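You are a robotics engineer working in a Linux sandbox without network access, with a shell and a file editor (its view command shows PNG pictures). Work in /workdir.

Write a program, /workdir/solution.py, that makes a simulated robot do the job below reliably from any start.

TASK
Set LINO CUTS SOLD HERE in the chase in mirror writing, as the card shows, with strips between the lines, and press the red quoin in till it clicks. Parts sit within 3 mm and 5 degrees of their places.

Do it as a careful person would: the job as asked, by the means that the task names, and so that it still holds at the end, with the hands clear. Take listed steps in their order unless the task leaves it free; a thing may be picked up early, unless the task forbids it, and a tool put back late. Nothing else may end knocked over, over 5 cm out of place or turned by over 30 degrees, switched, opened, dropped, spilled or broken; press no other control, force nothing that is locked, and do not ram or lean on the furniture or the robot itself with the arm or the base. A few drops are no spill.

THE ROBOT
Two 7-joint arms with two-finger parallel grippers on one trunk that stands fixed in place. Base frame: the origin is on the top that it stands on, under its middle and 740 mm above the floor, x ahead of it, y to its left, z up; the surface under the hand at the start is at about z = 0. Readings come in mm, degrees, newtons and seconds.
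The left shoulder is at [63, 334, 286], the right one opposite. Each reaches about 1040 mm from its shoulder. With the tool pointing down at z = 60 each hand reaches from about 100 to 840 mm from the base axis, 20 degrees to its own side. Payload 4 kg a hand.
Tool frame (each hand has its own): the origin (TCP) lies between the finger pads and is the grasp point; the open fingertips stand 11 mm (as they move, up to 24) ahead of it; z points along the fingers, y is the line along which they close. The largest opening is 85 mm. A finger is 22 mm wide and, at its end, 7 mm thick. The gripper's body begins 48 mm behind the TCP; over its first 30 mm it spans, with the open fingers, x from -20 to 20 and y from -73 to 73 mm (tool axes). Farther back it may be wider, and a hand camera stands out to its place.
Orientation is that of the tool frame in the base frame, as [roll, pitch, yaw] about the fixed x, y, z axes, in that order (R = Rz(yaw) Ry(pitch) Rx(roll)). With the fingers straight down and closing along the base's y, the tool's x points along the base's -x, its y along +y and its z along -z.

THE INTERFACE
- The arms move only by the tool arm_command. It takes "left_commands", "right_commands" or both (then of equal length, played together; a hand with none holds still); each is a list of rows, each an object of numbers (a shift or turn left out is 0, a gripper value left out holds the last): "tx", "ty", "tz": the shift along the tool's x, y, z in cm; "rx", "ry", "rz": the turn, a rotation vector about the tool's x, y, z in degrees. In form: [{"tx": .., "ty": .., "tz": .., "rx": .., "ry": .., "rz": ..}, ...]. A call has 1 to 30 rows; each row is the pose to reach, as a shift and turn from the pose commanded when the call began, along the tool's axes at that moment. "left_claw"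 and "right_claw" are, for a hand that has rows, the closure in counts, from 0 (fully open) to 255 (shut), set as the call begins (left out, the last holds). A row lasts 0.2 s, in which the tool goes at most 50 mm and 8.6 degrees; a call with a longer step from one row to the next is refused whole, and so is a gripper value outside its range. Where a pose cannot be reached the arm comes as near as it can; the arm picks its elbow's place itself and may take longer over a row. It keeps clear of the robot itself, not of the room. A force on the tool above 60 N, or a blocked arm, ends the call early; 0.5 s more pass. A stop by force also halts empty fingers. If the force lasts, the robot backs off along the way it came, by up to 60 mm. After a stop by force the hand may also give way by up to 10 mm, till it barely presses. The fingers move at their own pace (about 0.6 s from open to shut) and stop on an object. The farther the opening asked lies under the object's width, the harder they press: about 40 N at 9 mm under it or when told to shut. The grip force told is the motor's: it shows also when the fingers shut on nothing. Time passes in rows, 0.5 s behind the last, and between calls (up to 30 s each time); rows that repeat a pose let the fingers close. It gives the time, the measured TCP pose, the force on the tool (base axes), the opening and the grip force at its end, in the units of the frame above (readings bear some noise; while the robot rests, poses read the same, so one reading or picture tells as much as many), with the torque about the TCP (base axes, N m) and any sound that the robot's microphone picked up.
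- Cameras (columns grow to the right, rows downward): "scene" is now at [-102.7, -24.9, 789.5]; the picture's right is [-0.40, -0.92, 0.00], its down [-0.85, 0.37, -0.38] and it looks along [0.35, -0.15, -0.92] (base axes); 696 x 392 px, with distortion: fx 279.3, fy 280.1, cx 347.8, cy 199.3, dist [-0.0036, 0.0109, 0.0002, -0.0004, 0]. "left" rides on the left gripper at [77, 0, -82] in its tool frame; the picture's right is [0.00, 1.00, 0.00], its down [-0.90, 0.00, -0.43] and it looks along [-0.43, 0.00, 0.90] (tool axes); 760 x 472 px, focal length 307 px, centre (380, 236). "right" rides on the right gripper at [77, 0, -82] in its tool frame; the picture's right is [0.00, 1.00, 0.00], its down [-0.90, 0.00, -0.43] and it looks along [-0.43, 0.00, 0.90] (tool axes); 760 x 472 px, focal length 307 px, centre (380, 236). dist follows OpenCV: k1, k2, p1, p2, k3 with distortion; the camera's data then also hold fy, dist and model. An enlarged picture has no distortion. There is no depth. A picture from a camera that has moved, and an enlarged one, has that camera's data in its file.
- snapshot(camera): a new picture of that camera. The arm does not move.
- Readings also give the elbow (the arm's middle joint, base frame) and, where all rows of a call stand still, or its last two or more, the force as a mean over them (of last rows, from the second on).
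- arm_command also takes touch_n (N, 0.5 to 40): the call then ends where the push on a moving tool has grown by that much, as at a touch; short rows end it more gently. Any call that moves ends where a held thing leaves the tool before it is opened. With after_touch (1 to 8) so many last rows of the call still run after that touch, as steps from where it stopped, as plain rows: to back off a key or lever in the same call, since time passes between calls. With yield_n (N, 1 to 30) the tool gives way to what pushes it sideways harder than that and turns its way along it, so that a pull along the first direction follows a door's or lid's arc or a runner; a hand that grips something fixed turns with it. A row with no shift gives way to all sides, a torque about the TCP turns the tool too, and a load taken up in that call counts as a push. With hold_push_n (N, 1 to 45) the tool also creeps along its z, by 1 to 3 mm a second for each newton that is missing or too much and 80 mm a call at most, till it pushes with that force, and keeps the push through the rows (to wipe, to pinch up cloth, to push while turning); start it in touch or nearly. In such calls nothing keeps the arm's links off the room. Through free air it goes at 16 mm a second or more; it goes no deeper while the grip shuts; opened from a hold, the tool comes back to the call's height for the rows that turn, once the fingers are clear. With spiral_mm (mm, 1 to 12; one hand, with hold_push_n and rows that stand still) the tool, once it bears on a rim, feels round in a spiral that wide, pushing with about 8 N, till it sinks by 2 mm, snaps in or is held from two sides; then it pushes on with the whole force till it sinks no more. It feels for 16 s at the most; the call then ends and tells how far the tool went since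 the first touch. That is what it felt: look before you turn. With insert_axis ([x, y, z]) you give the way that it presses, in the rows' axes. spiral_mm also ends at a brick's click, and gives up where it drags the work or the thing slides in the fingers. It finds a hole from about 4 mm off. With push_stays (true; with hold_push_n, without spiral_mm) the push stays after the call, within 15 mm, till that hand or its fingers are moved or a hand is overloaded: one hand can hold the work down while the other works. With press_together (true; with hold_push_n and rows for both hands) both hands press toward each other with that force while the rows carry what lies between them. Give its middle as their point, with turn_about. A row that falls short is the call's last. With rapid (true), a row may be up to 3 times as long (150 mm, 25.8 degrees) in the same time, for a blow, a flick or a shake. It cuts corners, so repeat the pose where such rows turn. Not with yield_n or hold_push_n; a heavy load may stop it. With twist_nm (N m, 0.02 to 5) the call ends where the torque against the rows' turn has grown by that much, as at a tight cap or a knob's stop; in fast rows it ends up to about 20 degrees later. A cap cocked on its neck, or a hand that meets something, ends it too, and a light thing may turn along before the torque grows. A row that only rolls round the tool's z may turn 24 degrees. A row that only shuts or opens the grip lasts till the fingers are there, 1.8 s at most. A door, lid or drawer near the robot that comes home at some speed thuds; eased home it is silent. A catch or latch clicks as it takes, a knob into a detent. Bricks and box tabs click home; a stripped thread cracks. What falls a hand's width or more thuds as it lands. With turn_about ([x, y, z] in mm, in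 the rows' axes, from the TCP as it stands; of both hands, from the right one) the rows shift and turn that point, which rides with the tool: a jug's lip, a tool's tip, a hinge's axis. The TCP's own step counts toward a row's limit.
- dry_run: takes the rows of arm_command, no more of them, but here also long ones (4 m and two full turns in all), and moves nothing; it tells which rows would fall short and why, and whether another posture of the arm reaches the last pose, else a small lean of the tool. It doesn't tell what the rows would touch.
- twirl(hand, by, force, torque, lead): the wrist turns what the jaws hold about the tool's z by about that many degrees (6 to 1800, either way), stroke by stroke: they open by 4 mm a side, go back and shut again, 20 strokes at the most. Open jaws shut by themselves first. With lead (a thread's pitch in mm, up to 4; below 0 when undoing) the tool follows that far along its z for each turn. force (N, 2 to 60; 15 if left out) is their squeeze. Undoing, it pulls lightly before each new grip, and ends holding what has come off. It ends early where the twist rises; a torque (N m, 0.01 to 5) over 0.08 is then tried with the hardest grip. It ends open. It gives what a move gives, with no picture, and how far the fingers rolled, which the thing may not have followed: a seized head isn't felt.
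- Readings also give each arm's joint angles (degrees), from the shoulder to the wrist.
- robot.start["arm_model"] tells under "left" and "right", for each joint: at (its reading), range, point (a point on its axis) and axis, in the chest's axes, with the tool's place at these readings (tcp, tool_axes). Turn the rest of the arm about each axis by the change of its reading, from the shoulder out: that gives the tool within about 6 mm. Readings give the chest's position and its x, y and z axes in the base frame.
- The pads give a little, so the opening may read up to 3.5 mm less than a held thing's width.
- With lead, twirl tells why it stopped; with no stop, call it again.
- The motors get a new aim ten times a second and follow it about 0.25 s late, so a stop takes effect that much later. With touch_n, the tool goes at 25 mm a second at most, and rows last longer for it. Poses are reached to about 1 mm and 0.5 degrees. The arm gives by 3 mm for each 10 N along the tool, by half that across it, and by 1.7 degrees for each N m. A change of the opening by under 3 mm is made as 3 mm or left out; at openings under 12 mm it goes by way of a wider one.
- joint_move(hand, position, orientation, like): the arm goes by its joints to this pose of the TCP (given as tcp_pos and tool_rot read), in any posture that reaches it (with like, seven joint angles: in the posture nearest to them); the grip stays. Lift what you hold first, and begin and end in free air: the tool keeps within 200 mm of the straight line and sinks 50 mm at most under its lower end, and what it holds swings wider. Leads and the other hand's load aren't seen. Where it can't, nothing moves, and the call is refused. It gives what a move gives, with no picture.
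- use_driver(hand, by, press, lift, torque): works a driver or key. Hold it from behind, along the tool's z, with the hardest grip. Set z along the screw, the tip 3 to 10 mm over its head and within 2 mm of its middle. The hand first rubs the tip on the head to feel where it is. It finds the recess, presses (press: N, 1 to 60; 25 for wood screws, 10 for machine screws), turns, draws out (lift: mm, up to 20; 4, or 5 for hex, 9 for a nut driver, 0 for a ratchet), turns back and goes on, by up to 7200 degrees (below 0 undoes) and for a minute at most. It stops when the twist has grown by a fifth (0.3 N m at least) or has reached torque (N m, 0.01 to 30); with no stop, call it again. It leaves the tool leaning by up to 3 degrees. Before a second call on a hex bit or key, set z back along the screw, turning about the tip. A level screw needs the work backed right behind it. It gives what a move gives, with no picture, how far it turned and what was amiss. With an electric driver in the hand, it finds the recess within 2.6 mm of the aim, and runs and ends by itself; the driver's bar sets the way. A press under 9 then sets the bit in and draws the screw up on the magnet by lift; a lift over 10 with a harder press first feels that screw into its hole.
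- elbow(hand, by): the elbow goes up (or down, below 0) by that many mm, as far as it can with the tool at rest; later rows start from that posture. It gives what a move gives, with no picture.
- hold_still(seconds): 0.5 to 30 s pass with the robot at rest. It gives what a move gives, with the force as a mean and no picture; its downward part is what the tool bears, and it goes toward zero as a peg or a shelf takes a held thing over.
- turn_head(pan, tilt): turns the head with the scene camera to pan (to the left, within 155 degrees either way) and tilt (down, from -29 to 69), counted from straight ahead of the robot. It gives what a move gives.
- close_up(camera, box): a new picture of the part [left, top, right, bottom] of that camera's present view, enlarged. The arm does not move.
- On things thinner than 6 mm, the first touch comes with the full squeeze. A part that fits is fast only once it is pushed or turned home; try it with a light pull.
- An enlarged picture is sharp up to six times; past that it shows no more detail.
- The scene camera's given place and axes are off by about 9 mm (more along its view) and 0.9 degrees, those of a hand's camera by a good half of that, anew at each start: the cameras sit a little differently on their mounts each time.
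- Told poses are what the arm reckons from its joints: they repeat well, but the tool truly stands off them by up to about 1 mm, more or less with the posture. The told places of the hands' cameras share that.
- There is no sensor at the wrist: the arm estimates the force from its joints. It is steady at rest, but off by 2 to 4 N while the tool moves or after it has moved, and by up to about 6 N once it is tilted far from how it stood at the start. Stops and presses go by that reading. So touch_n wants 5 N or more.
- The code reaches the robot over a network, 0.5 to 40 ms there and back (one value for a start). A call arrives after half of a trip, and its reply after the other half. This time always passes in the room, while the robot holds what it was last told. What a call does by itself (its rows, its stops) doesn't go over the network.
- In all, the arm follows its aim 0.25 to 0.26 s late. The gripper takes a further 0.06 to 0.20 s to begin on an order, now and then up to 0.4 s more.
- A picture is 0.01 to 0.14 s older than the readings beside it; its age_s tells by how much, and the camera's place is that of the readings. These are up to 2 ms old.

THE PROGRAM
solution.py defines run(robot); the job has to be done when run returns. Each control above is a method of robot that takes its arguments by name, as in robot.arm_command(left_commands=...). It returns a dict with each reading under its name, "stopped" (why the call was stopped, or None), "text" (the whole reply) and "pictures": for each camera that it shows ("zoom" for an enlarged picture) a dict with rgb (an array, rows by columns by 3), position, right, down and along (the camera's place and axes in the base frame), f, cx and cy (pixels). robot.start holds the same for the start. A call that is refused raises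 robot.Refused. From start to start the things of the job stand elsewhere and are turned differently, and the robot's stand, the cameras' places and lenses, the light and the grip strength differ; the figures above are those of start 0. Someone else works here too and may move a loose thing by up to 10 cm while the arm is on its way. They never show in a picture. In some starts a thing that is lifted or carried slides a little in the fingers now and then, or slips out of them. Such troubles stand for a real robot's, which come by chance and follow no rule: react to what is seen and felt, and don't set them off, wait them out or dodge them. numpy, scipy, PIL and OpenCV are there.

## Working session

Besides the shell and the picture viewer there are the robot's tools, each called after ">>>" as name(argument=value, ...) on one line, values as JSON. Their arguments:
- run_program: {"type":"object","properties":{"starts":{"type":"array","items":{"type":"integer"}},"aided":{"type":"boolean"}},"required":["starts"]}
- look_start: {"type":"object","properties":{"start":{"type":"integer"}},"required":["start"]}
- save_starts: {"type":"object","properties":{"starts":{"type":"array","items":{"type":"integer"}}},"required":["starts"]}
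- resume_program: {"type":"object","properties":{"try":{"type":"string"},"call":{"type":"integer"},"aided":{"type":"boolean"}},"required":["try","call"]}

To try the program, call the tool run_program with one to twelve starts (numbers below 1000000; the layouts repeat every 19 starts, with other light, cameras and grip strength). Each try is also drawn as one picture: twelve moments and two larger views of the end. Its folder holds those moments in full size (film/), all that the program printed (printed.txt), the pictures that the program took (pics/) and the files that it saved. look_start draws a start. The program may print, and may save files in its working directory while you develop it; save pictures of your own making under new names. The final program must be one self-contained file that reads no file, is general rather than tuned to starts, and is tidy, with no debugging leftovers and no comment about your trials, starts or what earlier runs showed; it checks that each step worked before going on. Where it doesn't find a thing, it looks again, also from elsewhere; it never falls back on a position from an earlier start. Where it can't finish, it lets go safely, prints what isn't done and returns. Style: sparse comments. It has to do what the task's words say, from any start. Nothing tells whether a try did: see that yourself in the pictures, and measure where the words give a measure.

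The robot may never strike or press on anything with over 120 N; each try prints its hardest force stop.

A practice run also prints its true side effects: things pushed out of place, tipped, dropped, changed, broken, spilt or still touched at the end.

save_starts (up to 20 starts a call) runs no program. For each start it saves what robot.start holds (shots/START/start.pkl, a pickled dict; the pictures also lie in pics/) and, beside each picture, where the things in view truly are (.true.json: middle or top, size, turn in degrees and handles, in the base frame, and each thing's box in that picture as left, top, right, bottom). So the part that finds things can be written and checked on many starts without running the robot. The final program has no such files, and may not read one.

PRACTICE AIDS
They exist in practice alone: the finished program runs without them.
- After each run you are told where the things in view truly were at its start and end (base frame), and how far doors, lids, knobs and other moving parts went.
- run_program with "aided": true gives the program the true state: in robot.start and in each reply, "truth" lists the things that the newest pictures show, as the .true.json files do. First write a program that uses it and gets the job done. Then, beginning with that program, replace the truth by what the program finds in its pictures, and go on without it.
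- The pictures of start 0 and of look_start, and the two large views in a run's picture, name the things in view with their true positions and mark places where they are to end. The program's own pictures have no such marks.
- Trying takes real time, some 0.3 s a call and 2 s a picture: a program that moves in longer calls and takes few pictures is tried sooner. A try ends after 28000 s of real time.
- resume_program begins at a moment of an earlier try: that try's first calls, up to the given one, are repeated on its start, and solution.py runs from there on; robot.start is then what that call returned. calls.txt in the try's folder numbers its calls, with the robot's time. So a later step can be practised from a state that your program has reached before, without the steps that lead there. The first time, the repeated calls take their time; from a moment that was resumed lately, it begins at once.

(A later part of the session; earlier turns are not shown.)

```bash
cd /workdir && sed -n 295,305p dev/src/a_model.py; sed -n 1,215p dev/src/b_vision.py
```

```text
    """What a board should show: a colour, 1 for its presence or -1 for its absence, and where."""
    half, sides = BOARDS[name][0] / 2, np.array([[-1], [1]])
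    across, up, bar = np.linspace(9 - half, half - 9, 12), np.linspace(10, 170, 6), np.linspace(-58, 58, 6)
    marks = [("paper", 1, on_board(across, (3, 8))), ("table", 1, on_board(across, (-4, -10)) * (1, 2, 0)),
             ("paper", 1, on_board(sides * (half - 3, half - 8), up)),
             ("paper", -1, on_board(sides * (half + 3, half + 9), up / 2))]
    if name == "sheet":
        pictures = [on_board(x + bar[::2] / 6, y + bar[1::2] / 3) for x, y in ((-153, 218), (-26, 50), (126, 46))]
        return marks + [("paper", 1, on_board((-95, 48, 172), up[:3]))] + [("paper", -1, points) for points in pictures]
    return marks + [("quoin", 1, on_board(bar, (37, 53))), ("strip", 1, on_board(bar, (108, 165, 223))),
                    ("paper", -1, on_board(sides * 72, up + 10))]


# ---------------------------------------------------------------- vision

# How far a fitted pose may shift and turn.
LEVEL, ASKEW, GRIPPED = (15, 15, 0, 0, 0, 30), (15, 15, 12, 20, 20, 30), (5, 1.5, 0, 0, 0, 5)
UNCALIBRATED = (50, 50, 10, 1, 1, 30)


def white_balance(rgb):
    """Gains that bring the green table to a standard colour; None if too little of it shows."""
    pixels = cv2.blur(rgb, (3, 3))[::3, ::3].reshape(-1, 3).astype(np.float32)
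    red, green, blue = np.log(pixels.T + 4)
    greenness = (green - (red + blue) / 2) * (abs(red - blue) < 0.5) * (green > 3.6)
    most = np.percentile(greenness, 92)
    if most < 0.1:
        return None
    return np.float32([135, 160, 128]) / np.median(pixels[greenness > most - 0.07], axis=0)


def colours(rgb):
    """Soft masks of the colours that matter."""
    red, green, blue = np.moveaxis(rgb + 4, -1, 0)
    a, b = np.log(red / green), np.log(blue / green)
    table = np.minimum(ramp(-a, 0.05, 0.11), ramp(-b, 0.06, 0.14))
    warm, hue = ramp(a - b, 0.22, 0.4) * (1 - table), (green - blue) / np.maximum(red - blue, 1)
    grey, yellow, crimson = 1 - table - warm, ramp(hue, 0.42, 0.5), ramp(-hue, -0.24, -0.16)
    return dict(table=table, wood=warm * yellow, strip=warm * (1 - yellow - crimson), quoin=warm * crimson,
                grey=grey, dark=grey * ramp(-green, -175, -145), paper=grey * ramp(green, 105, 145),
                glare=grey * ramp(green, 130, 160) * ramp(a - b, 0.07, 0.14), bright=(red - 0.6 * blue) / 160)


class View:
    """A picture with its camera, corrected by `fix` in the camera's own axes."""

    def __init__(self, picture, fix, gains, room):
        self.rgb, self.room = picture["rgb"].astype(np.float32) * gains, room
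        # What is overexposed bleeds over its edges, which shifts them and makes them less true.
        self.burnt = np.float32(ramp(np.float32(picture["rgb"]), 238, 252).sum(2))
        self.bleed = np.interp(gains[1], (0.72, 0.84), (1.5, 1))
        self.told = frame(*picture["position"])
        self.told[:3, :3] = np.column_stack([picture[axis] for axis in ("right", "down", "along")])
        self.pose = self.told @ twist(fix)
        self.focal = np.array([picture["f"], picture.get("fy", picture["f"])])
        self.centre = np.array([picture["cx"], picture["cy"]]) - 0.5
        self.radial = picture.get("dist", (0, 0))[:2]
        self.clear = np.zeros(self.rgb.shape[:2], np.float32)
        self.clear[2:-2, 2:-2] = 1

    def project(self, points, pose=None):
        pose = self.pose if pose is None else pose
        local = (points - pose[:3, 3]) @ pose[:3, :3]
        flat = local[..., :2] / np.maximum(local[..., 2:], 1)
        squared = np.minimum((flat ** 2).sum(-1, keepdims=True), 3)
        flat = flat * (1 + self.radial[0] * squared + self.radial[1] * squared ** 2)
        return np.clip(flat * self.focal + self.centre, -9000, 9000)

    def hide_fingers(self, tool, gap):
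        tip = fingertip(gap)
        profile = [(11, 0, tip), (11, 8, tip), (9, 16, tip - 12), (12, 0, tip - 38), (9, 22, tip - 36)]
        links = [(18, 12 - gap / 2, -55), (14, 38 - gap / 12, -55), (16, 0, tip - 40), (14, 26, tip - 36)]
        for side, shape in product((-1, 1), (profile, links)):
            points = apply(tool, [(s * x, side * (gap / 2 + y), z) for x, y, z in shape for s in (-1, 1)])
            cv2.fillConvexPoly(self.clear, cv2.convexHull(self.project(points).astype(np.int32)), 0)

    def shows(self, points):
        return sample(self.clear, self.project(np.atleast_2d(points))) > 0.99

    def unscreened(self, points):
        """Whether the lines of sight through these points miss all that could hide a loose part or pass for one."""
        free, eye = np.ones(points.shape[:-1], bool), self.pose[:3, 3]
        for inverse, low, high, margin in self.room.screens():
            start, rays = apply(inverse, eye), (points - eye) @ inverse[:3, :3].T + 1e-9
            lengths = np.sort([(low - start - margin) / rays, (high - start + margin) / rays], axis=0)
            enter, leave = lengths[0].max(-1), lengths[1].min(-1)
            free &= (enter > leave) | (leave < 0) | (enter * (eye[2] - points[..., 2]) > eye[2])
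        return free

    def share(self, colour, points):
        """How much of a colour these points show; none if most of them are hidden."""
        seen = self.shows(points)
        return colours(sample(self.rgb, self.project(points)))[colour][seen].mean() if seen.mean() > 0.3 else 0.0

    def at_height(self, points, height):
        """Where the lines of sight through these points have this height."""
        rays = self.pose[:3, 3] - points
        return points + rays * (height - points[..., 2:]) / rays[..., 2:]

    def grain(self, point):
        """Millimetres to a pixel at this point."""
        return max((point - self.pose[:3, 3]) @ self.pose[:3, 2], 1) / self.focal[0]

    def from_above(self, centre, cells, step, only_loose=False):
        """Colour masks of the level plane through `centre`; rows run along y, columns along x."""
        ticks = [np.arange(-n, n + 1) * step for n in np.broadcast_to(cells, 2)]
        x, y = np.meshgrid(*ticks)
        points = np.dstack([x, y, 0 * x]) + centre
        pixels = self.project(points)
        soft = cv2.GaussianBlur(self.rgb, (0, 0), float(np.clip(0.35 * step / self.grain(centre), 0.5, 4)))
        seen = sample(self.clear, pixels) * (not only_loose or self.unscreened(points))
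        masks = {name: mask * seen for name, mask in colours(sample(soft, pixels)).items()}
        return dict(masks, seen=seen, points=points)

    def edge_points(self, edges, pose, reach):
        """Looks for the model's edges within `reach`: model points, their pixels, normals, share found."""
        normals = np.c_[edges[:, 2:4], np.zeros(len(edges))]
        eye = relative(pose, self.pose)[:2, 3]
        facing = ((eye - edges[:, :2]) * edges[:, 2:4]).sum(1) > 0
        model = np.c_[edges[:, :2], np.where(facing, edges[:, 4], edges[:, 5])]
        usable = np.isfinite(model[:, 2])
        model, normals, mix = model[usable], normals[usable], edges[usable, 6:]
        pixels = self.project(apply(pose, model))
        tangent = unit(self.project(apply(pose, model + np.cross(normals, [0, 0, 1]))) - pixels)
        across = tangent[:, ::-1] * [1, -1]
        scale = ((self.project(apply(pose, model + normals)) - pixels) * across).sum(1)
        across, span = across * np.sign(scale)[:, None], np.maximum(abs(scale) * reach, 1.5 * self.bleed)
        steps = np.arange(-2 * int(span.max(initial=0).clip(0, 60)) - 10, 0) / 2
        steps = np.r_[steps, 0, -steps[::-1]]
        line = pixels[:, None] + steps[:, None] * across[:, None]
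        within = abs(steps) <= span[:, None]
        visible = ((sample(self.clear, line) > 0.99) | ~within).all(1)
        profile = sum(sample(self.rgb, line + k * tangent[:, None]) for k in (-1.5, -0.5, 0.5, 1.5)) / 4
        slope = gaussian_filter1d(np.einsum("nsc,nc->ns", profile, mix), 2.2, axis=1, order=1)
        best, rows = np.where(within, slope, -np.inf).argmax(1), np.arange(len(model))
        before, peak, after = (slope[rows, np.clip(best + k, 0, len(steps) - 1)] for k in (-1, 0, 1))
        found = visible & (peak >= before) & (peak >= after) & (peak > 0.7)
        offset = steps[best] + 0.25 * (before - after) / np.minimum(before - 2 * peak + after, -1e-6)
        pixels = pixels + offset[:, None] * across
        pixels += 0.45 * across * np.diff(sample(self.burnt, pixels[:, None] + [[-2.5], [2.5]] * across[:, None]))
        return model[found], pixels[found], across[found], visible

    def fit(self, edges, pose, reaches, freedom=LEVEL):
        """Moves the pose so that the edges lie on the picture's; gives it and the share that agree."""
        freedom, change = np.array(freedom, float), np.zeros(6)
        grain = self.grain(pose[:3, 3])
        noise = self.bleed * max(0.35, 0.08 / grain)
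        for reach in reaches:
            model, pixels, across, visible = self.edge_points(edges, pose @ twist(change), reach)
            if len(model) < 15:
                return pose, 0.0

            def misfit(vector):
                return ((self.project(apply(pose @ twist(vector), model)) - pixels) * across).sum(1)

            for spread in np.maximum(np.array([1, 0.5, 0.25, 0.1]) * reach / grain, 2 * noise):
                errors = misfit(change)
                jacobian = np.column_stack([(misfit(change + 0.01 * axis) - errors) / 0.01 for axis in np.eye(6)])
                weights = 0.1 / noise ** 2 / (1 + (errors / spread) ** 2) ** 2
                stiffness = 1 / np.maximum(freedom, 1e-5) ** 2
                normal = jacobian.T @ (weights[:, None] * jacobian) + np.diag(stiffness)
                change = change - np.linalg.solve(normal, jacobian.T @ (weights * errors) + stiffness * change)
        agree = (abs(misfit(change)) < self.bleed * max(0.9, 0.45 / grain)).sum()
        return pose @ twist(change), agree / max(visible.sum(), 0.4 * len(visible))


def fit_part(view, kind, pose, reaches, freedom):
    """Like View.fit; the top and the foot of a long part's end look alike, so both readings are tried."""
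    edges = part_edges(kind)
    pose, share = view.fit(edges, pose, reaches, freedom)
    if kind in WIDTH:
        return pose, share
    fits = [view.fit(edges, pose @ frame(x=shift), (1.2, reaches[-1]), freedom) for shift in (0, -1.6, 1.6, -3.2, 3.2)]
    return max(fits, key=lambda fit: fit[1])


def stencil(kind, x, y):
    """What the colour masks should show over a thing: (mask's name, values, where they count)."""
    def within(half_x, half_y):
        return np.minimum(ramp(half_x - abs(x), -1, 1), ramp(half_y - abs(y), -1, 1))

    if kind == "chase":
        around, whole = within(OUTER[0] + 20, OUTER[1] + 20), within(*OUTER)
        return [("table", 1 - whole, around), ("dark", whole, around - within(*INNER)),
                ("quoin", within(*INNER) * (y < MARK), whole)]
    half_x, half_y = SIZE[kind][0] / 2, SIZE[kind][1] / 2
    if kind in WIDTH:
        ink = sample(cv2.GaussianBlur(glyph(kind), (0, 0), 8), np.dstack([x, y]) * 10 + 200)
        return [("bright", 1 - ink, within(half_x - 0.5, half_y - 0.5)), ("grey", ink, np.hypot(x, y) < 20)]
    return [(kind, within(half_x + 2, half_y + 2), within(half_x + 14, half_y + 14))]


@lru_cache(None)
def templates(kinds, cells, step):
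    x, y = np.meshgrid(*[np.arange(-cells, cells + 1) * step] * 2)
    labels = [(kind, yaw) for kind in kinds for yaw in range(0, 180 if kind in SYMMETRIC else 360, 5)]
    layers = {}
    for kind, yaw in labels:
        c, s = np.cos(np.radians(yaw)), np.sin(np.radians(yaw))
        for name, values, weight in stencil(kind, c * x + s * y, c * y - s * x):
            weight = weight.ravel() / weight.sum()
            values = values.ravel() - values.ravel() @ weight
            layers.setdefault(name, []).append((weight * values / np.sqrt(weight @ values ** 2), weight))
    return labels, {name: np.array(pairs, np.float32).transpose(1, 2, 0).copy() for name, pairs in layers.items()}


def match(view, kinds, centre, half, slack, step):
    """The kind and pose that correlate best with the picture near `centre`, and how well."""
    cells, shifts = round(half / step), round(slack / step)
    labels, layers = templates(kinds, cells, step)
    masks, score = view.from_above(centre, cells + shifts, step), 0
    for name, (values, weight) in layers.items():
        windows = np.lib.stride_tricks.sliding_window_view(masks[name], (2 * cells + 1,) * 2)
        windows = windows.reshape((2 * shifts + 1) ** 2, -1).astype(np.float32)
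        variance = windows ** 2 @ weight - (windows @ weight) ** 2
        score = score + windows @ values / np.sqrt(variance + 2e-3) / len(layers)
    place, best = np.unravel_index(score.argmax(), score.shape)
    row, column = divmod(place, 2 * shifts + 1)
    kind, yaw = labels[best]
    return kind, frame(centre[0] + (column - shifts) * step, centre[1] + (row - shifts) * step, 0, yaw), score.max()


def on_chase(chase, points, margin=0.0):
    """Whether these points are over the chase or its handle."""
    x, y, _ = np.moveaxis(apply(np.linalg.inv(chase), points), -1, 0)
    length = np.where((abs(x) < HANDLE[0] + margin) & (y > 0), HANDLE[1], OUTER[1])
```

```bash
cd /workdir && cat dev/src/c_room.py; cat dev/t83.py dev/t84.py dev/h.py dev/ed.py dev/build.py
```

```text
# ---------------------------------------------------------------- reach and room

SHOULDER = dict(left=np.array([60, 330, 285.8]), right=np.array([60, -330, 285.8]))
UPPER, FORE, WRIST = 420.8, 314.4, 309.5
LIMITS, LAST_LIMIT = 8, 6
# The room that is left to the wall and the boards, before and after the cameras are calibrated.
FIRST_DOUBT, DOUBT = 35.0, 14.0
CAMERA, GAZE = np.array([77.0, 0, -82]), np.array([-0.31, 0, 0.95])


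def state_of(pose):
    """Place, yaw and lean of a tool pose: the numbers in which ways are planned."""
    lean = unit(np.cross([0, 0, -1], pose[:3, 2])) * np.degrees(np.arccos(np.clip(-pose[2, 2], -1, 1)))
    return np.r_[pose[:3, 3], yaw_of(twist(np.r_[0, 0, 0, -lean]) @ pose @ DOWN), lean[:2]]


def poses_of(states):
    poses = np.tile(np.eye(4), (len(states), 1, 1))
    lean = Rotation.from_rotvec(states[:, [4, 5, 3]] * [1, 1, 0], degrees=True)
    poses[:, :3, :3] = (lean * Rotation.from_rotvec(states[:, 3:4] * [0, 0, 1], degrees=True)).as_matrix()
    poses[:, :3, 3] = states[:, :3]
    return poses @ DOWN


def between(start, end, step, turn=7.5):
    """Tool poses from one state to another, gentle at both ends."""
    change = end - start
    count = max(np.linalg.norm(change[:3]) / step, (abs(change[3]) + np.linalg.norm(change[4:])) / turn)
    ticks = np.arange(int(np.ceil(count + 1)))
    shares = np.cumsum(np.minimum(1, np.minimum(ticks + 1, ticks[::-1] + 1) / 2))
    return poses_of(start + change * (shares / shares[-1])[:, None])


def posture(side, poses):
    """With the elbow up: the elbow's places, the arm's bearings, the last joint, and how far each limit is."""
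    reach = poses[:, :3, 3] - WRIST * poses[:, :3, 2] - SHOULDER[side]
    length = np.linalg.norm(reach, axis=1)
    bearing = np.arctan2(reach[:, 1], reach[:, 0])
    lift = np.arccos(reach[:, 2] / length) - np.arccos(
        np.clip((UPPER ** 2 + length ** 2 - FORE ** 2) / (2 * UPPER * length), -1, 1))
    bend = np.arccos(np.clip((length ** 2 - UPPER ** 2 - FORE ** 2) / (2 * UPPER * FORE), -1, 1))
    elbow = SHOULDER[side] + UPPER * Rotation.from_euler("ZY", np.c_[bearing, lift]).apply([0, 0, 1])
    forearm = Rotation.from_euler("ZY", np.c_[bearing, lift + bend]).as_matrix()
    wrist = forearm.transpose(0, 2, 1) @ poses[:, :3, :3] * [-1, -1, 1]
    roll, pitch = np.degrees([np.arctan2(wrist[:, 1, 2], wrist[:, 0, 2]), np.arccos(wrist[:, 2, 2].clip(-1, 1))])
    last, bearing = np.degrees([np.arctan2(wrist[:, 2, 1], -wrist[:, 2, 0]), bearing])
    angles = np.c_[pitch - 10, 110 - pitch, 110 - abs(roll), 165 - abs(last), 150 - abs(bearing)]
    return elbow, bearing, last, np.c_[length - 251, 727 - length, np.hypot(*reach.T[:2]) - 200, 3 * angles]


def hand_shape(gap):
    """The hand as balls in the tool's frame: rows of x, y, z and radius."""
    half, tip = gap / 2, fingertip(gap)
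    finger = [(x, half + y, tip - z, 0) for x in (-11, 0, 11) for y, z in ((0, 0), (7, 0), (14, 13), (14, 25))]
    one_side = np.array(finger + [(0, half + 12, tip - 42, 17), (0, 30 + half / 2, -48, 24), (85, 42, -95, 24)])
    middle = [(85, 0, -95, 24), (50, 0, -125, 35), (0, 0, -68, 32)] + [(0, 0, -z, 47) for z in range(115, 320, 48)]
    return np.vstack([one_side, one_side * [1, -1, 1, 1], middle])


def arm_shape(side, poses, elbows, hand):
    """Middles and radii of the balls that make up the arm at each pose."""
    wrists = poses[:, :3, 3] - WRIST * poses[:, :3, 2]
    links = [elbows + share * (wrists - elbows) for share in (0, 0.25, 0.5, 0.75)]
    links += [elbows + share * (SHOULDER[side] - elbows) for share in (0.2, 0.4, 0.6)]
    middles = hand[:, :3] @ poses[:, :3, :3].transpose(0, 2, 1) + poses[:, None, :3, 3]
    return np.concatenate([middles, np.stack(links, axis=1)], axis=1), np.r_[hand[:, 3], [58] * len(links)]


class Room:
    """What is known of the things on and around the table."""

    def __init__(self):
        self.chase = self.wall = self.outline = None
        self.boards, self.loose, self.done, self.doubt, self.locked = {}, [], [], FIRST_DOUBT, False

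    def listen(self, reply):
        """A snap tells that the quoin has gone home, a pop that it has come loose again."""
        for sound in re.findall("snap|click|pop", str(reply.get("heard"))):
            self.locked = sound != "pop"

    def set_parts(self):
        return [Part(slot.kind, self.chase @ slot.pose) for slot in self.done]

    def parts(self):
        return self.loose + self.set_parts()

    def strays(self):
        return [part for part in self.loose if on_chase(self.chase, [part.middle(), *part.outline()], -3).any()]

    def lies_level(self, part):
        """Whether a part stands upright, on the table or wholly on the chase's bed."""
        outline = apply(np.linalg.inv(self.chase), part.outline())[:, :2]
        in_chase = part.pose[2, 3] < BED + 1 and (abs(outline) < np.add(INNER, 1.5)).all()
        return part.stands_on_table() or in_chase and slant(part.pose) < 1

    def off_wall(self, point):
        return -relative(self.wall, frame(*point))[1, 3]

    def floors(self, point):
        """Heights on which a part may lie at this point."""
        return (0, BED, RIM) if on_chase(self.chase, point, 25) else (0,)

    def filled_to(self):
        return min([slot.y - SIZE[slot.kind][1] / 2 for slot in self.done], default=INNER[1])

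    def screens(self):
        return board_boxes(self.boards, 2) + [solid for part in self.set_parts() for solid in part.boxes(1.5)]

    def shunned(self):
        """The air over the chase and over the set type, where nothing should fall."""
        shapes = [(self.chase, np.multiply(size, 2)) for size in (OUTER, HANDLE)]
        shapes += [(part.pose, SIZE[part.kind]) for part in self.set_parts()]
        return [box(pose, *corners((*size[:2], 2000))[[0, -1]], 25) for pose, size in shapes]

    def boxes(self, beside=None):
        """Obstacles, leaving out the part or the chase that the hand is to work at."""
        margin = np.clip(self.doubt + 1, 2, 15)
        found = [box(frame(), (-120, -40, 0), (50, 40, 900), margin)]
        found += [box(frame(*place[:2]), (-42, -42, 0), (42, 42, 330), margin + 3) for place in SHOULDER.values()]
        # Higher up the wall gets more room, as the elbow's way is not known closely; then comes the shelf.
        found += [box(self.wall, (-3000, -depth, height), (3000, 1000, 3000), 12)
                  for depth, height in ((self.doubt, -1000), (65, 480), (SHELF_DEPTH, SHELF_HEIGHT))]
        found += board_boxes(self.boards, self.doubt)
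        if "card" not in self.boards:
            # As long as the card has not been seen, all the place beside the sheet is kept for it.
            leaning = self.boards["sheet"] @ frame(roll=-LEAN)
            found += [box(leaning, (200, -50, 0), (520, 130, BOARDS["card"][1]), self.doubt)]
        if beside is self.chase:
            parts = [part for part in self.loose if part not in self.strays()]
        else:
            parts = [part for part in self.parts() if part is not beside]
            found += [box(self.chase, (-OUTER[0], -OUTER[1], 0), (*OUTER, BED), 1.5),
                      box(self.chase, (-HANDLE[0], OUTER[1], 0), (*HANDLE, RIM), 2.5)]
            for pose in (self.chase, self.chase @ frame(yaw=180)):
                found += [box(pose, (INNER[0], -OUTER[1], 0), (*OUTER, RIM), 2),
                          box(pose, (-OUTER[0], INNER[1], 0), (*OUTER, RIM), 2)]
        return found + [solid for part in parts for solid in part.boxes(2.5)]


def clearances(side, poses, hand, obstacles):
    """For each pose, how far it keeps from each limit of the arm and each obstacle; below 0 is too near."""
    poses = np.asarray(poses)
    elbows, _, _, limits = posture(side, poses)
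    middles, radii = arm_shape(side, poses, elbows, hand)
    gaps = [(box_distance(apply(inverse, middles), low, high) - radii).min(1) - margin
            for inverse, low, high, margin in obstacles]
    return np.c_[limits, np.array(gaps).T, (middles[..., 2] - 1.2 * radii).min(1) - 1]
# dataset: approach views and set views of a batch
exec(open('/workdir/dev/h.py').read())
import os
D=[]
for run in sorted(r for r in os.listdir('/workdir/runs') if r.startswith(sys.argv[1])):
    c=ctx(run); kind=None; slots=layout()
    for l in c['L']:
        if m:=re.search(r'\] approach (left|right) (\w+) ',l): kind=m[2]
        if (m:=re.match(r'\[(\d+) \d+s\] approach -> (True|False) \[(.*?)\] slant 0.0',l)) and int(m[1]) in c['M'] and m[2]=='True':
            v,_=c['view'](int(m[1])); P=frame(*np.array(m[3].split(),float)); 
            D.append((run,int(m[1]),'loose',kind,P))
pickle.dump(D,open('/workdir/dev/set83.pkl','wb')); print(len(D))
exec(open('/workdir/dev/h.py').read())
D=pickle.load(open('/workdir/dev/set83.pkl','rb'))
for run,g in groupby(D,lambda d:d[0]):
    c=ctx(run); R={}
    for _,k,_,kind,P in g:
        v,_=c['view'](k); base=v.rgb
        for gam in (1,1.5,2.2):
            v.rgb=np.float32(128*(base/128)**gam/gam)
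            pose,sh=fit_part(v,kind,P,(2.5,1.5,1),LEVEL)
            if kind in WIDTH:
                E=part_edges(kind); n=len(letter_edges(kind)); b=[]
                for e in (E[:n],E[n:]):
                    model,px,ac,vis=v.edge_points(e,pose,1.5); b.append(np.median(((px-v.project(apply(pose,model)))*ac).sum(1)))
                R.setdefault(gam,[]).append((sh,*b))
            else: R.setdefault(-gam,[]).append(sh)
    print(run[4:],f'{v.bleed:.1f}',' | '.join(f'g{gam} sh {np.mean(R[gam],0)[0]:.2f} min {np.min(R[gam],0)[0]:.2f} ink {np.mean(R[gam],0)[1]:+.2f} out {np.mean(R[gam],0)[2]:+.2f} long {np.mean(R.get(-gam,[0])):.2f}' for gam in (1,1.5,2.2)),flush=True)
exec(open('/workdir/dev/lib.py').read())
import re
def ctx(run):
    L=open(f'/workdir/runs/{run}/log.txt').read().splitlines(); M=picmap(run); fix={}; side=None
    for l in L:
        if m:=re.search(r'calibrate_hand (left|right)',l): side=m[1]
        if m:=re.search(r'calibrate_hand -> \[(.*?)\] \[(.*?)\]',l): fix[side]=np.array(m[1].split(),float); c=np.array(m[2].split(),float); chase=frame(*c)
        if m:=re.search(r'get_bearings -> scene \[(.*?)\] boards (.*) wall \[(.*?)\]',l): fix['scene']=np.array(m[1].split(),float); B={k:frame(*v) for k,v in eval(m[2],dict(array=np.array)).items()}; wall=frame(*np.array(m[3].split(),float))
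    moves=[]; RM=room_of(B); RM.chase=chase; RM.wall=wall
    for l in L:
        if m:=re.match(r"\[(\d+) \d+s\]     ([lr]) \d+ (?:\{.*?\})? \[(.*?)\] \[(.*?)\] F .* gap ([\d.]+)",l):
            moves.append((int(m[1]),dict(l='left',r='right')[m[2]],frame(*eval(m[3]),*eval(m[4])[::-1]),float(m[5])))
    def view(call):
        f=M[call]; p=loadpic(f); cam=f.split('_')[-1][:-4]; wide=max(k for k in M if k<=call and 'zoom' not in M[k]); 
        P=pickle.load(open(f'/workdir/runs/{run}/poses.pkl','rb')); cam=P[call][1]['camera']
        wide=max(k for k in M if k<=call and M[k].endswith(cam+'.png')); g=white_balance(loadpic(M[wide])['rgb'])
        if cam=='scene': return View(p,fix[cam],g,RM),None
        _,_,tool,gap=[m for m in moves if m[0]<call and m[1]==cam][-1]
        v=View(dict(p,position=apply(tool,CAMERA)),fix.get(cam,np.zeros(6)),np.ones(3,np.float32) if g is None else g,RM); v.hide_fingers(tool,gap); return v,tool
    return dict(room=RM,view=view,L=L,M=M,chase=chase,B=B,wall=wall,fix=fix,moves=moves)
def sub(f,a,b):
    s=open(f).read(); assert s.count(a)==1,(f,a,s.count(a)); open(f,'w').write(s.replace(a,b))
def between(f,a,b,new):
    s=open(f).read(); i=s.index(a); j=s.index(b,i) if b else len(s); open(f,'w').write(s[:i]+new+s[j:])
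M='dev/src/a_model.py'; V='dev/src/b_vision.py'; R='dev/src/c_room.py'; A='dev/src/d_arm.py'; P='dev/src/e_plan.py'; J='dev/src/f_job.py'; D='dev/debug.py'
import glob,sys
s=''.join(open(f).read() for f in sorted(glob.glob('/workdir/dev/src/*.py')))
for extra in sys.argv[1:]: s+='\n\n'+open('/workdir/dev/'+extra+'.py').read()
compile(s,'solution.py','exec'); open('/workdir/solution.py','w').write(s); print(len(s.splitlines()),'lines')
```

```bash
cd /workdir && cat dev/src/d_arm.py dev/src/e_plan.py
```

```text
# ---------------------------------------------------------------- arms

class Camera:
    def __init__(self, robot, name, room, arm=None):
        self.robot, self.name, self.room, self.arm = robot, name, room, arm
        self.fix, self.gains, self.wide, self.mount = np.zeros(6), np.ones(3, np.float32), None, None

    def view(self, reply, name):
        self.room.listen(reply)
        picture = reply["pictures"][name]
        if not self.arm:
            return View(picture, self.fix, self.gains, self.room)
        view = View(dict(picture, position=apply(self.arm.tool, CAMERA)), self.fix, self.gains, self.room)
        view.hide_fingers(self.arm.tool, self.arm.gap)
        return view

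    def carrier(self):
        return self.arm.tool if self.arm else frame()

    def look(self):
        reply = self.robot.snapshot(camera=self.name)
        gains = white_balance(reply["pictures"][self.name]["rgb"])
        self.gains = self.gains if gains is None else gains
        self.wide = self.view(reply, self.name)
        self.mount = relative(self.carrier(), self.wide.told)
        return self.wide

    def enlarge(self, point, zoom):
        """A close-up of what lies around a point."""
        size = np.array(self.wide.rgb.shape[1::-1])
        half = size / np.clip(zoom, 1, 6) / 2
        middle = np.clip(self.wide.project(point, self.carrier() @ self.mount @ twist(self.fix)), half, size - half)
        bounds = [int(round(value)) for value in np.r_[middle - half, middle + half]]
        return self.view(self.robot.close_up(camera=self.name, box=bounds), "zoom")


class Arm:
    def __init__(self, robot, side, room):
        self.robot, self.side, self.room = robot, side, room
        self.camera = Camera(robot, side, room, self)
        self.other = self.held = self.seen = None
        self.parked, self.calibrated, self.width, self.asked, self.trail = False, False, 0.0, 0.0, []
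        self.read(robot.start)
        self.aim, self.at_rest = self.tool, self.bulk()

    def read(self, reply):
        def reading(name):
            return np.array(reply[f"{self.side}_{name}"], float)

        self.room.listen(reply)
        self.tool = frame(*reading("tcp_pos"), *reading("tool_rot")[::-1])
        self.gap, self.force, self.elbow = float(reading("finger_gap")), reading("contact_force"), reading("elbow")
        self.joints = reading("joint angles")
        self.flipped = self.joints[5] < 0
        self.last_joint = wrap(self.joints[6] + 180 * self.flipped) * (1 if self.side == "left" else -1)

    def rows(self, poses):
        steps = np.array([untwist(relative(self.aim, pose)) for pose in poses]) / [10, 10, 10, 1, 1, 1]
        return [dict(zip(("tx", "ty", "tz", "rx", "ry", "rz"), step)) for step in steps.tolist()]

    def check_hold(self):
        """Fingers that have closed further are empty, or have caught the part again so that it hangs lower."""
        empty = self.gap < self.asked + 3
        if self.held and (empty or self.gap < self.width - 4):
            kind, self.aim, self.width = self.held.kind, self.tool, self.gap
            self.held = None if empty else Part(kind, frame(z=12) @ self.held.pose)
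            raise Trouble(f"the {kind} slipped {'out of' if empty else 'in'} the fingers")

    def follow(self, poses, opening=None, **options):
        """Moves through the poses, a row each; why it was stopped, if it was."""
        if opening is not None:
            counts = np.interp(opening, (0, 11.2, 22, 32, 52, 85.2), (255, 220, 190, 160, 100, 0))
            options[f"{self.side}_claw"], self.asked = int(round(counts)), opening
        self.parked = False
        for batch in np.array_split(np.array(poses), (len(poses) + 20) // 21):
            reply = self.robot.arm_command(**{f"{self.side}_commands": self.rows(batch)}, **options)
            self.read(reply)
            self.check_hold()
            lag = untwist(relative(batch[-1], self.tool))
            pushing, short = "hold_push_n" in options, np.linalg.norm(lag[:3]) > 6 or np.linalg.norm(lag[3:]) > 3
            if reply["stopped"] or pushing or short:
                self.aim = self.tool
                return reply["stopped"] or not pushing and "fell short"
            # The commanded pose is never told, so it is tracked and drawn toward the readings in free air.
            self.aim = batch[-1] @ twist(lag * (0 if "touch_n" in options else 0.25))
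        return None

    def line(self, goals, step, start=None):
        """Poses along straight lines through the goals."""
        poses, state = [], state_of(self.aim if start is None else start)
        for goal in goals:
            end = state_of(goal)
            end[3] = state[3] + wrap(end[3] - state[3])
            poses, state = poses + list(between(state, end, step, min(7.5, step))), end
        return poses

    def grip(self, opening):
        self.follow([self.aim] * 3, opening)
        self.width = self.gap

    def tips_at(self, point):
        """The pose, turned as now, that has the lowest corner of the shut fingertips at the point's height."""
        shift = point - apply(self.aim, (0, 0, fingertip(0))) + (0, 0, 11 * abs(self.aim[2, 0]))
        return frame(*shift) @ self.aim

    def let_go(self, wider):
        self.held = None
        self.grip(self.gap + wider)

    def lowest(self):
        """The height of the lowest corner of the fingers and what they hold."""
        shape = self.shape()
        return apply(self.aim, shape[shape[:, 3] == 0, :3])[:, 2].min()

    def rise(self, height=55.0):
        if self.lowest() < height - 1:
            self.follow(self.line([frame(z=height - self.lowest()) @ self.aim], 12))

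    def lay_down(self):
        """Lowers what the hand holds straight down until it touches, and lets go."""
        if self.held:
            self.follow(self.line([frame(z=-self.lowest()) @ self.aim], 4), touch_n=6)
            self.let_go(12)

    def see_held(self):
        """Measures how the part sits in the fingers: once it is gripped, and then how far it has slid down."""
        held, edges = self.held, part_edges(self.held.kind)
        view = self.camera.enlarge(apply(self.tool @ held.pose, (0, 0, 8)), 3.5 if held.kind in WIDTH else 1.6)
        if self.seen is None:
            pose, share = fit_part(view, held.kind, self.tool @ held.pose, (3, 2, 1, 0.6), GRIPPED)
        else:
            fits = [view.fit(edges, frame(z=-slide) @ view.pose @ self.seen, (0.7, 0.6), (0.05, 0.2, 1, 0, 0.3, 0.3))
                    for slide in range(8)]
            pose, share = fits[np.argmax([share - 0.01 * slide for slide, (_, share) in enumerate(fits)])]
        if share < 0.48:
            raise Trouble(f"the {held.kind} does not sit well in the fingers")
        self.seen, held.pose = relative(view.pose, pose), relative(self.tool, pose)

    def shape(self, opening=None):
        hand, held = hand_shape(self.gap if opening is None else opening), self.held
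        if held:
            points = np.vstack([corners(SIZE[held.kind]) * (share, 1, 1) for share in (1, 0.35)])
            hand = np.vstack([hand, np.c_[apply(held.pose, points), np.zeros(len(points))]])
        return hand

    def bulk(self):
        """The arm as it stands, as obstacles for the other one."""
        middles, radii = arm_shape(self.side, self.tool[None], self.elbow[None], self.shape())
        return [box(frame(*middle), 0, 0, radius + 25) for middle, radius in zip(middles[0], radii) if radius > 0]

    def obstacles(self, beside=None):
        return self.room.boxes(beside) + self.other.at_rest

    def room_at(self, poses, hand=None, beside=None):
        """For each pose, the least distance from the arm's limits and the least from any obstacle."""
        gaps = clearances(self.side, poses, self.shape() if hand is None else hand, self.obstacles(beside))
        return gaps[:, :LIMITS].min(1), gaps[:, LIMITS:].min(1)

    def detours(self, start, end):
        """Stops to try on a way: round the shoulder, round the chase, back the way the hand came, and at random."""
        hub = SHOULDER[self.side][:2] @ (1, 1j)
        ends = np.array([start[:2], end[:2]]) @ (1, 1j) - hub
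        middle = hub + abs(ends).mean() * np.exp(1j * np.angle(ends).mean())
        yield np.r_[middle.real, middle.imag, (start + end)[2:] / 2]
        if self.held:
            around = product((-105, 0, 105), (self.room.filled_to() - 50, -150, 180), [0])
            places = apply(self.room.chase, list(around))[:, :2]
            legs = np.linalg.norm(places[:, None] - [start[:2], end[:2]], axis=2)
            for index in np.argsort(legs.sum(1)):
                yield np.r_[places[index], (start + legs[index, 0] / legs[index].sum() * (end - start))[2:]]
        yield from (start + shift for shift in self.trail)
        random = np.random.default_rng(0)
        for spread in np.linspace(0.2, 2, 500):
            offset = spread * random.normal(size=6) * [90, 90, 60 * spread, 35, 10, 10]
            offset[2] = abs(offset[2])
            yield start + random.uniform(-0.2, 1.2, 3).clip(0, 1)[[0, 0, 0, 1, 2, 2]] * (end - start) + offset

    def route(self, goal, opening, shunned=()):
        """The states at the corners of a free way to the goal that carries nothing over what is shunned; or None."""
        start, end = state_of(self.aim), state_of(goal)
        _, bearings, lasts, _ = posture(self.side, np.array([self.aim, goal]))
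        wound = self.last_joint + wrap(lasts[0] - self.last_joint)
        turn = bearings[1] - bearings[0] - lasts[1] + wound
        end[3] = start[3] + turn + wrap(end[3] - start[3] - turn)
        hand, obstacles = self.shape(max(self.gap, opening or 0)), self.obstacles()

        def gaps(poses):
            aside = [box_distance(apply(inverse, poses[:, :3, 3]), low, high) - margin
                     for inverse, low, high, margin in shunned]
            return np.column_stack([clearances(self.side, poses, hand, obstacles), *aside])

        allowed = np.minimum(gaps(np.array([self.aim, goal])).min(0), 0) - 1
        if abs(wound) > 180:
            # The last joint has to unwind through the range that it otherwise keeps out of.
            allowed[LAST_LIMIT] = -np.inf

        def free(poses):
            return (gaps(poses) >= allowed).all()

        def extend(ways, stop):
            nearest = sorted(ways[1:], key=lambda way: np.linalg.norm(way[-1] - stop))[:2]
            return next((way + [stop] for way in ways[:1] + nearest if free(between(way[-1], stop, 22))), None)

        def tightened(way):
            """Draws the stops of a high way down and in, so that what is carried cannot fall far."""
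            for _, index, axes in product(range(4), range(1, len(way) - 1), (1, np.eye(6)[2])):
                before, stop, after = way[index - 1:index + 2]
                if stop[2] > max(start[2], end[2]) + 15:
                    nearer = (stop + share * axes * ((before + after) / 2 - stop) for share in (0.7, 0.4, 0.15))
                    way[index] = next((new for new in nearer if free(between(before, new, 22))
                                       and free(between(new, after, 22))), stop)
            return way

        if free(between(start, end, 22)):
            return [start, end]
        trees = [[start]], [[end]]
        for stop in self.detours(start, end):
            if free(poses_of(stop[None])):
                ways = [extend(tree, stop) for tree in trees]
                if all(ways):
                    way = ways[0] + ways[1][-2::-1]
                    return tightened(way) if self.held else way
                for tree, way in zip(trees, ways):
                    tree += [way] if way else []
        return None

    def travel(self, goal, opening=None):
        stops = self.held and self.route(goal, opening, self.room.shunned()) or self.route(goal, opening)
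        if stops is None:
            raise Blocked(f"the {self.side} hand finds no free way")
        self.trail = [stop - stops[-1] for stop in stops[-2::-1]]
        poses = np.vstack([between(a, b, 35) for a, b in zip(stops, stops[1:])] + [[goal]])
        # The elbow wanders as the hand moves, so it is put back up: more often near the wall or with a leaning hand.
        rows = int(np.interp(self.room.off_wall(SHOULDER[self.side]), (150, 350, 550), (3, 6, 20)))
        rows = min(rows, 5) if poses[:, 2, 2].max() > -0.9 else rows
        for batch in np.array_split(poses, (len(poses) + rows - 1) // rows):
            self.raise_elbow(30 + 2 * rows)
            stopped = self.follow(batch, opening)
            if stopped:
                raise Blocked(f"the {self.side} hand was stopped on its way: {stopped}")
        self.raise_elbow(30 + 2 * rows)

    def raise_elbow(self, leeway):
        if np.linalg.norm(posture(self.side, self.tool[None])[0][0] - self.elbow) > leeway:
            self.read(self.robot.elbow(hand=self.side, by=300))
        swing, lift, spin, bend, roll, pitch, last = self.joints
        # An upright upper arm may have spun about itself, or the wrist flipped over; either would run into a stop.
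        spun = abs(spin) > 80 and abs(lift) < 30
        if spun and self.tool[2, 3] > 130 or self.flipped and self.tool[2, 3] > 300:
            angles = Rotation.from_matrix(self.aim[:3, :3]).as_euler("xyz", degrees=True)
            roll, last = wrap(np.add((roll, last), 180 * self.flipped))
            like = [swing - spin, lift * np.cos(np.radians(spin)), 0, bend, roll, abs(pitch), last]
            with suppress(self.robot.Refused):
                self.read(self.robot.joint_move(hand=self.side, position=self.aim[:3, 3].tolist(),
                                                orientation=angles.tolist(), like=[float(angle) for angle in like]))

    def get_clear(self):
        """Shifts the hand, without turning it, the shortest way to where the whole arm has room."""
        shifts = np.array(sorted(product(range(-180, 181, 30), repeat=3), key=np.linalg.norm))
        ways = state_of(self.aim) + np.c_[shifts, 0 * shifts][:, None] * np.linspace(0, 1, 5)[:, None]
        gaps = clearances(self.side, poses_of(ways.reshape(-1, 6)), self.shape(), self.obstacles())
        lack = np.minimum(gaps.reshape(len(shifts), 5, -1), 0)
        steady = (np.diff(lack, axis=1) > -0.5).all((1, 2))
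        best = np.where(steady, lack[:, -1].sum(1), -np.inf).argmax()
        stopped = best and self.follow(between(ways[best, 0], ways[best, -1], 20))
        if stopped:
            raise Blocked(f"the {self.side} arm is hemmed in")

    def travel_to_best(self, goals, costs, opening=None):
        """Goes to the cheapest of the goals that it can get to; whether there was one."""
        reach, room = self.room_at(goals, self.shape(opening))
        costs = np.asarray(costs) + 30 * ramp(-reach, -40, 0) + 30 * ramp(-room, -20, 0)
        for index in [index for index in np.argsort(costs) if min(reach[index], room[index]) > 0][:5]:
            try:
                self.travel(goals[index], opening)
                return True
            except Blocked:
                self.rise()
        return False

    def face(self, point, distance, yaw=None, slope=8):
        """Brings the hand's camera to look down at a point, about `slope` off the vertical."""
        goals, costs = [], []
        yaw = state_of(self.aim)[3] if yaw is None else yaw
        for turn, pitch, more in product(range(-180, 180, 15), (15, 0, -15, -30, 30), (0, 60, 140)):
            pose = frame(yaw=yaw + turn, pitch=pitch) @ DOWN
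            pose[:3, 3] = point - apply(pose, CAMERA + GAZE * (distance + more))
            if pose[2, 3] > 80:
                goals.append(pose)
                costs.append(0.6 * abs(turn) + abs(18 - pitch - slope) + more / 3)
        return self.travel_to_best(goals, costs, 85)

    def park(self):
        """Raises the hand and swings it out of the way of the other arm and of the scene camera."""
        if self.parked:
            return
        self.rise()
        outward = 1 if self.side == "left" else -1
        goals, costs = [], []
        perches = ((400, 380, 0), (290, 400, 0), (290, 470, 0), (750, 470, -40), (880, 470, -60))
        for bearing, turn, (radius, height, pitch) in product(range(75, -40, -5), (0, -90, 90, 180), perches):
            swing = frame(*SHOULDER[self.side][:2], height, outward * bearing)
            goals.append(swing @ frame(x=radius, pitch=pitch) @ frame(yaw=180 + turn) @ DOWN)
            spin = abs(wrap(state_of(goals[-1])[3] - state_of(self.aim)[3]))
            costs.append(-3 * bearing + (height + abs(radius - 400) / 2 + spin) / 10)
        if not self.travel_to_best(goals, costs):
            raise Blocked(f"the {self.side} arm cannot get out of the way")
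        self.parked, self.at_rest = True, self.bulk()


# ---------------------------------------------------------------- what goes where, and how it is held

HOVER, PRESS, MOST_LEAN, NO_WAY = 42.0, 0.7, 62.0, 1000


class Slot:
    """A part's place in the chase, with all before it pushed up to the head and the right side."""

    def __init__(self, kind, x, y, ends_line=False):
        self.kind, self.x, self.y, self.ends_line = kind, x, y, ends_line
        self.pose, self.setback = frame(x, y, BED), 19.0 if kind == "strip" else 0.0

    def way_in(self):
        """Poses of the part in the chase: it comes down with room to spare and slides up to its neighbours."""
        x, y = self.x, self.y - self.setback
        if self.kind in WIDTH and not self.ends_line:
            return [frame(x - 3, y - 3, 30), frame(x - 3, y - 3, BED + 1), frame(x + PRESS, y + PRESS, BED + 1),
                    frame(x, y, BED)]
        if self.kind in WIDTH:
            level = RIM + 2.5
            return [frame(x - 3, y - 2.5, 30), frame(x - 3, y - 2.5, level), frame(x + PRESS, y - 2.5, level),
                    frame(x + PRESS / 2, y - 2.5, BED + 1), frame(x + PRESS / 2, y + PRESS, BED + 1), frame(x, y, BED)]
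        if self.kind == "quoin":
            level = RIM + 2.5
            return [frame(x, y - 3, 32), frame(x, y - 3, level), frame(x, y + 1 + PRESS, level), frame(x, y, level),
                    frame(x, y, BED + 4)]
        return [frame(x - 2.5, y, 32), frame(x - 2.5, y, RIM + 4), frame(x - 2.5, y, RIM, pitch=4.5),
                frame(x + PRESS / 2, y, RIM, pitch=4.5), frame(x + PRESS / 2, y, RIM - 5), frame(x, y, BED)]


def layout():
    slots, y = [], INNER[1]
    for line in LINES:
        if slots:
            slots.append(Slot("strip", INNER[0] - 50, y - 8))
            y -= 16
        x = INNER[0]
        for index, letter in enumerate(line, 1):
            slots.append(Slot(letter, x - WIDTH[letter] / 2, y - 15, index == len(line)))
            x -= WIDTH[letter]
        y -= 30
    return slots + [Slot("quoin", 0, (y - INNER[1]) / 2)]


class Grip:
    """A way to hold a part: the tool's pose in the part's frame, the width held and the opening before."""

    def __init__(self, part, tips, width, spare, cost):
        self.part, self.width, self.opening, self.cost = part, width, width + 2 * spare, cost
        self.pose = tips @ DOWN @ frame(z=-fingertip(width))

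    def tools(self, pose):
        return [frame(z=height) @ pose @ self.pose for height in (0, HOVER / 2, HOVER)]


def setting_grips(part, lean):
    """Grips that keep the fingers above the rim and off the letter beside."""
    kind, grips = part.kind, []
    flips = (0, 180) if kind in SYMMETRIC else (0,)
    for flip, yaw, pitch, spare in product(flips, (0, 180), {lean, -lean}, (12, 8, 5)):
        slope = np.sin(np.radians(pitch))
        if kind in WIDTH:
            x, z, width = min(0, WIDTH[kind] / 2 - 13.5 - 8 * max(slope, 0)), RIM - BED + 1 + 11 * abs(slope), 30
        else:
            x, z, width = (0, 4 + 5 * abs(slope), 16) if kind == "strip" else (0, KNOB[2] - 7, KNOB[1])
        tips = frame(yaw=flip) @ frame(x, 0, z, pitch=pitch) @ frame(yaw=yaw)
        grips.append((flip, Grip(part, tips, width, spare, 12 - spare)))
    return grips


def fetching_grips(part):
    """Any grip that will do to shift an upright part, leaning if need be."""
    kind, grips = part.kind, []
    length, depth, height = KNOB if kind == "quoin" else SIZE[kind]
    sides = [(0, depth), (180, depth)] + [(90, length), (270, length)] * (kind in WIDTH)
    skews = (0, -14, 14) if kind in WIDTH else (0,)
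    shifts = (0, -25, 25) if kind == "strip" else (0,) if part.stands_on_table() else (0, -7, 7)
    pitches, rolls = range(-60, 61, 10), (0, -10, 10)
    for (yaw, width), skew, x, pitch, roll, spare in product(sides, skews, shifts, pitches, rolls, (12, 7)):
        low = 11 * abs(np.sin(np.radians(pitch))) + (width / 2 + spare + 7) * abs(np.sin(np.radians(roll)))
        z = max(height - (11 if part.stands_on_table() else 6), low + 2)
        cost = abs(pitch) + 3 * abs(roll) + 2 * abs(skew) + abs(x) / 2 + 2 * (12 - spare)
        if z < height - 4:
            grips.append(Grip(part, frame(x, 0, z, yaw + skew, pitch, roll), width, spare, cost))
    return grips


def turning_grips(part, keen):
    """Grips on a tipped part, from above or leaning far enough to turn it over; if keen, awkward ones too."""
    kind, grips = part.kind, []
    length, _, height = part.solids()[-1]
    middle = frame(z=height / 2)
    body = frame(z=9) if kind == "quoin" else middle
    axes = [(body, SIZE[kind][1]), (middle @ frame(yaw=90), length), (middle @ frame(roll=90), height)]
    if keen and kind not in WIDTH:
        axes += [(frame(x, 0, SIZE[kind][2] / 2, roll=90), SIZE[kind][2]) for x in (-38, 38)]
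    backs, rolls = dict(quoin=(0,), strip=(3,)).get(kind, (0, 4)), (0, -12, 12) if keen else (0,)
    for (axis, width), pitch, roll, flip, back in product(axes, range(-180, 180, 15), rolls, (0, 180), backs):
        tips = axis @ frame(pitch=pitch, roll=roll) @ frame(z=back, yaw=flip)
        if kind == "quoin" and width == length:
            if abs(pitch) > 90:
                continue
            tips = frame(z=11 * abs(tips[2, 0])) @ tips
        placed = part.pose @ tips
        if width < 60 and abs(placed[2, 1]) < 0.5 and slant(placed) < MOST_LEAN:
            cost = slant(placed) / 2 + 40 * placed[2, 0] + 3 * back + 3 * abs(roll)
            grips += [Grip(part, tips, width, spare, cost + 2 * (12 - spare)) for spare in (12, 7)]
    return grips


def landings(grip):
    """The stances in which this grip can lay its part down, no more tipped than it is now."""
    part, options = grip.part, stances(grip.part.kind)
    for kind, turns, lift, roll in (("strip", 1, 7, 40), ("quoin", 2, -2, 130)):
        # Too long to be held by its ends, it is tilted until it rolls over when let go.
        if part.kind == kind and part.turns_needed() == turns:
            options.append(frame(z=lift) @ stance(kind, roll=roll))
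    return [Part(part.kind, option) for option in options
            if slant(option @ grip.pose @ DOWN) < MOST_LEAN and slant(option) < slant(part.pose) + 45]


def settled(kind, pose):
    """The part once it has been let go at this pose and has rolled onto its nearest side."""
    if slant(pose) < 45:
        return Part(kind, frame(*pose[:2, 3], 0, yaw_of(pose)))
    return Part(kind, pose @ frame(roll=90 * round(slant(pose) / 90) - slant(pose)), sure=False)


def strain(arm, grips, poses, beside, opening=None):
    """How hard it is to be at these parts' poses with these grips; infinite where the arm cannot."""
    result = np.zeros(len(grips))
    openings = np.array([grip.opening if opening is None else grip.width + opening for grip in grips])
    for value in np.unique(openings):
        chosen = np.flatnonzero(openings == value)
        tools = np.array([grips[index].tools(poses[index]) for index in chosen])
        gaps = arm.room_at(tools.reshape(-1, 4, 4), hand_shape(value), beside)
        reach, room = np.reshape(gaps, (2, len(chosen), -1)).min(2)
        costs = 25 * ramp(-reach, -60, 0) + 10 * ramp(-room, -3, 0)
        result[chosen] = np.where(np.minimum(reach, room) > 0, costs, np.inf)
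    return result
```

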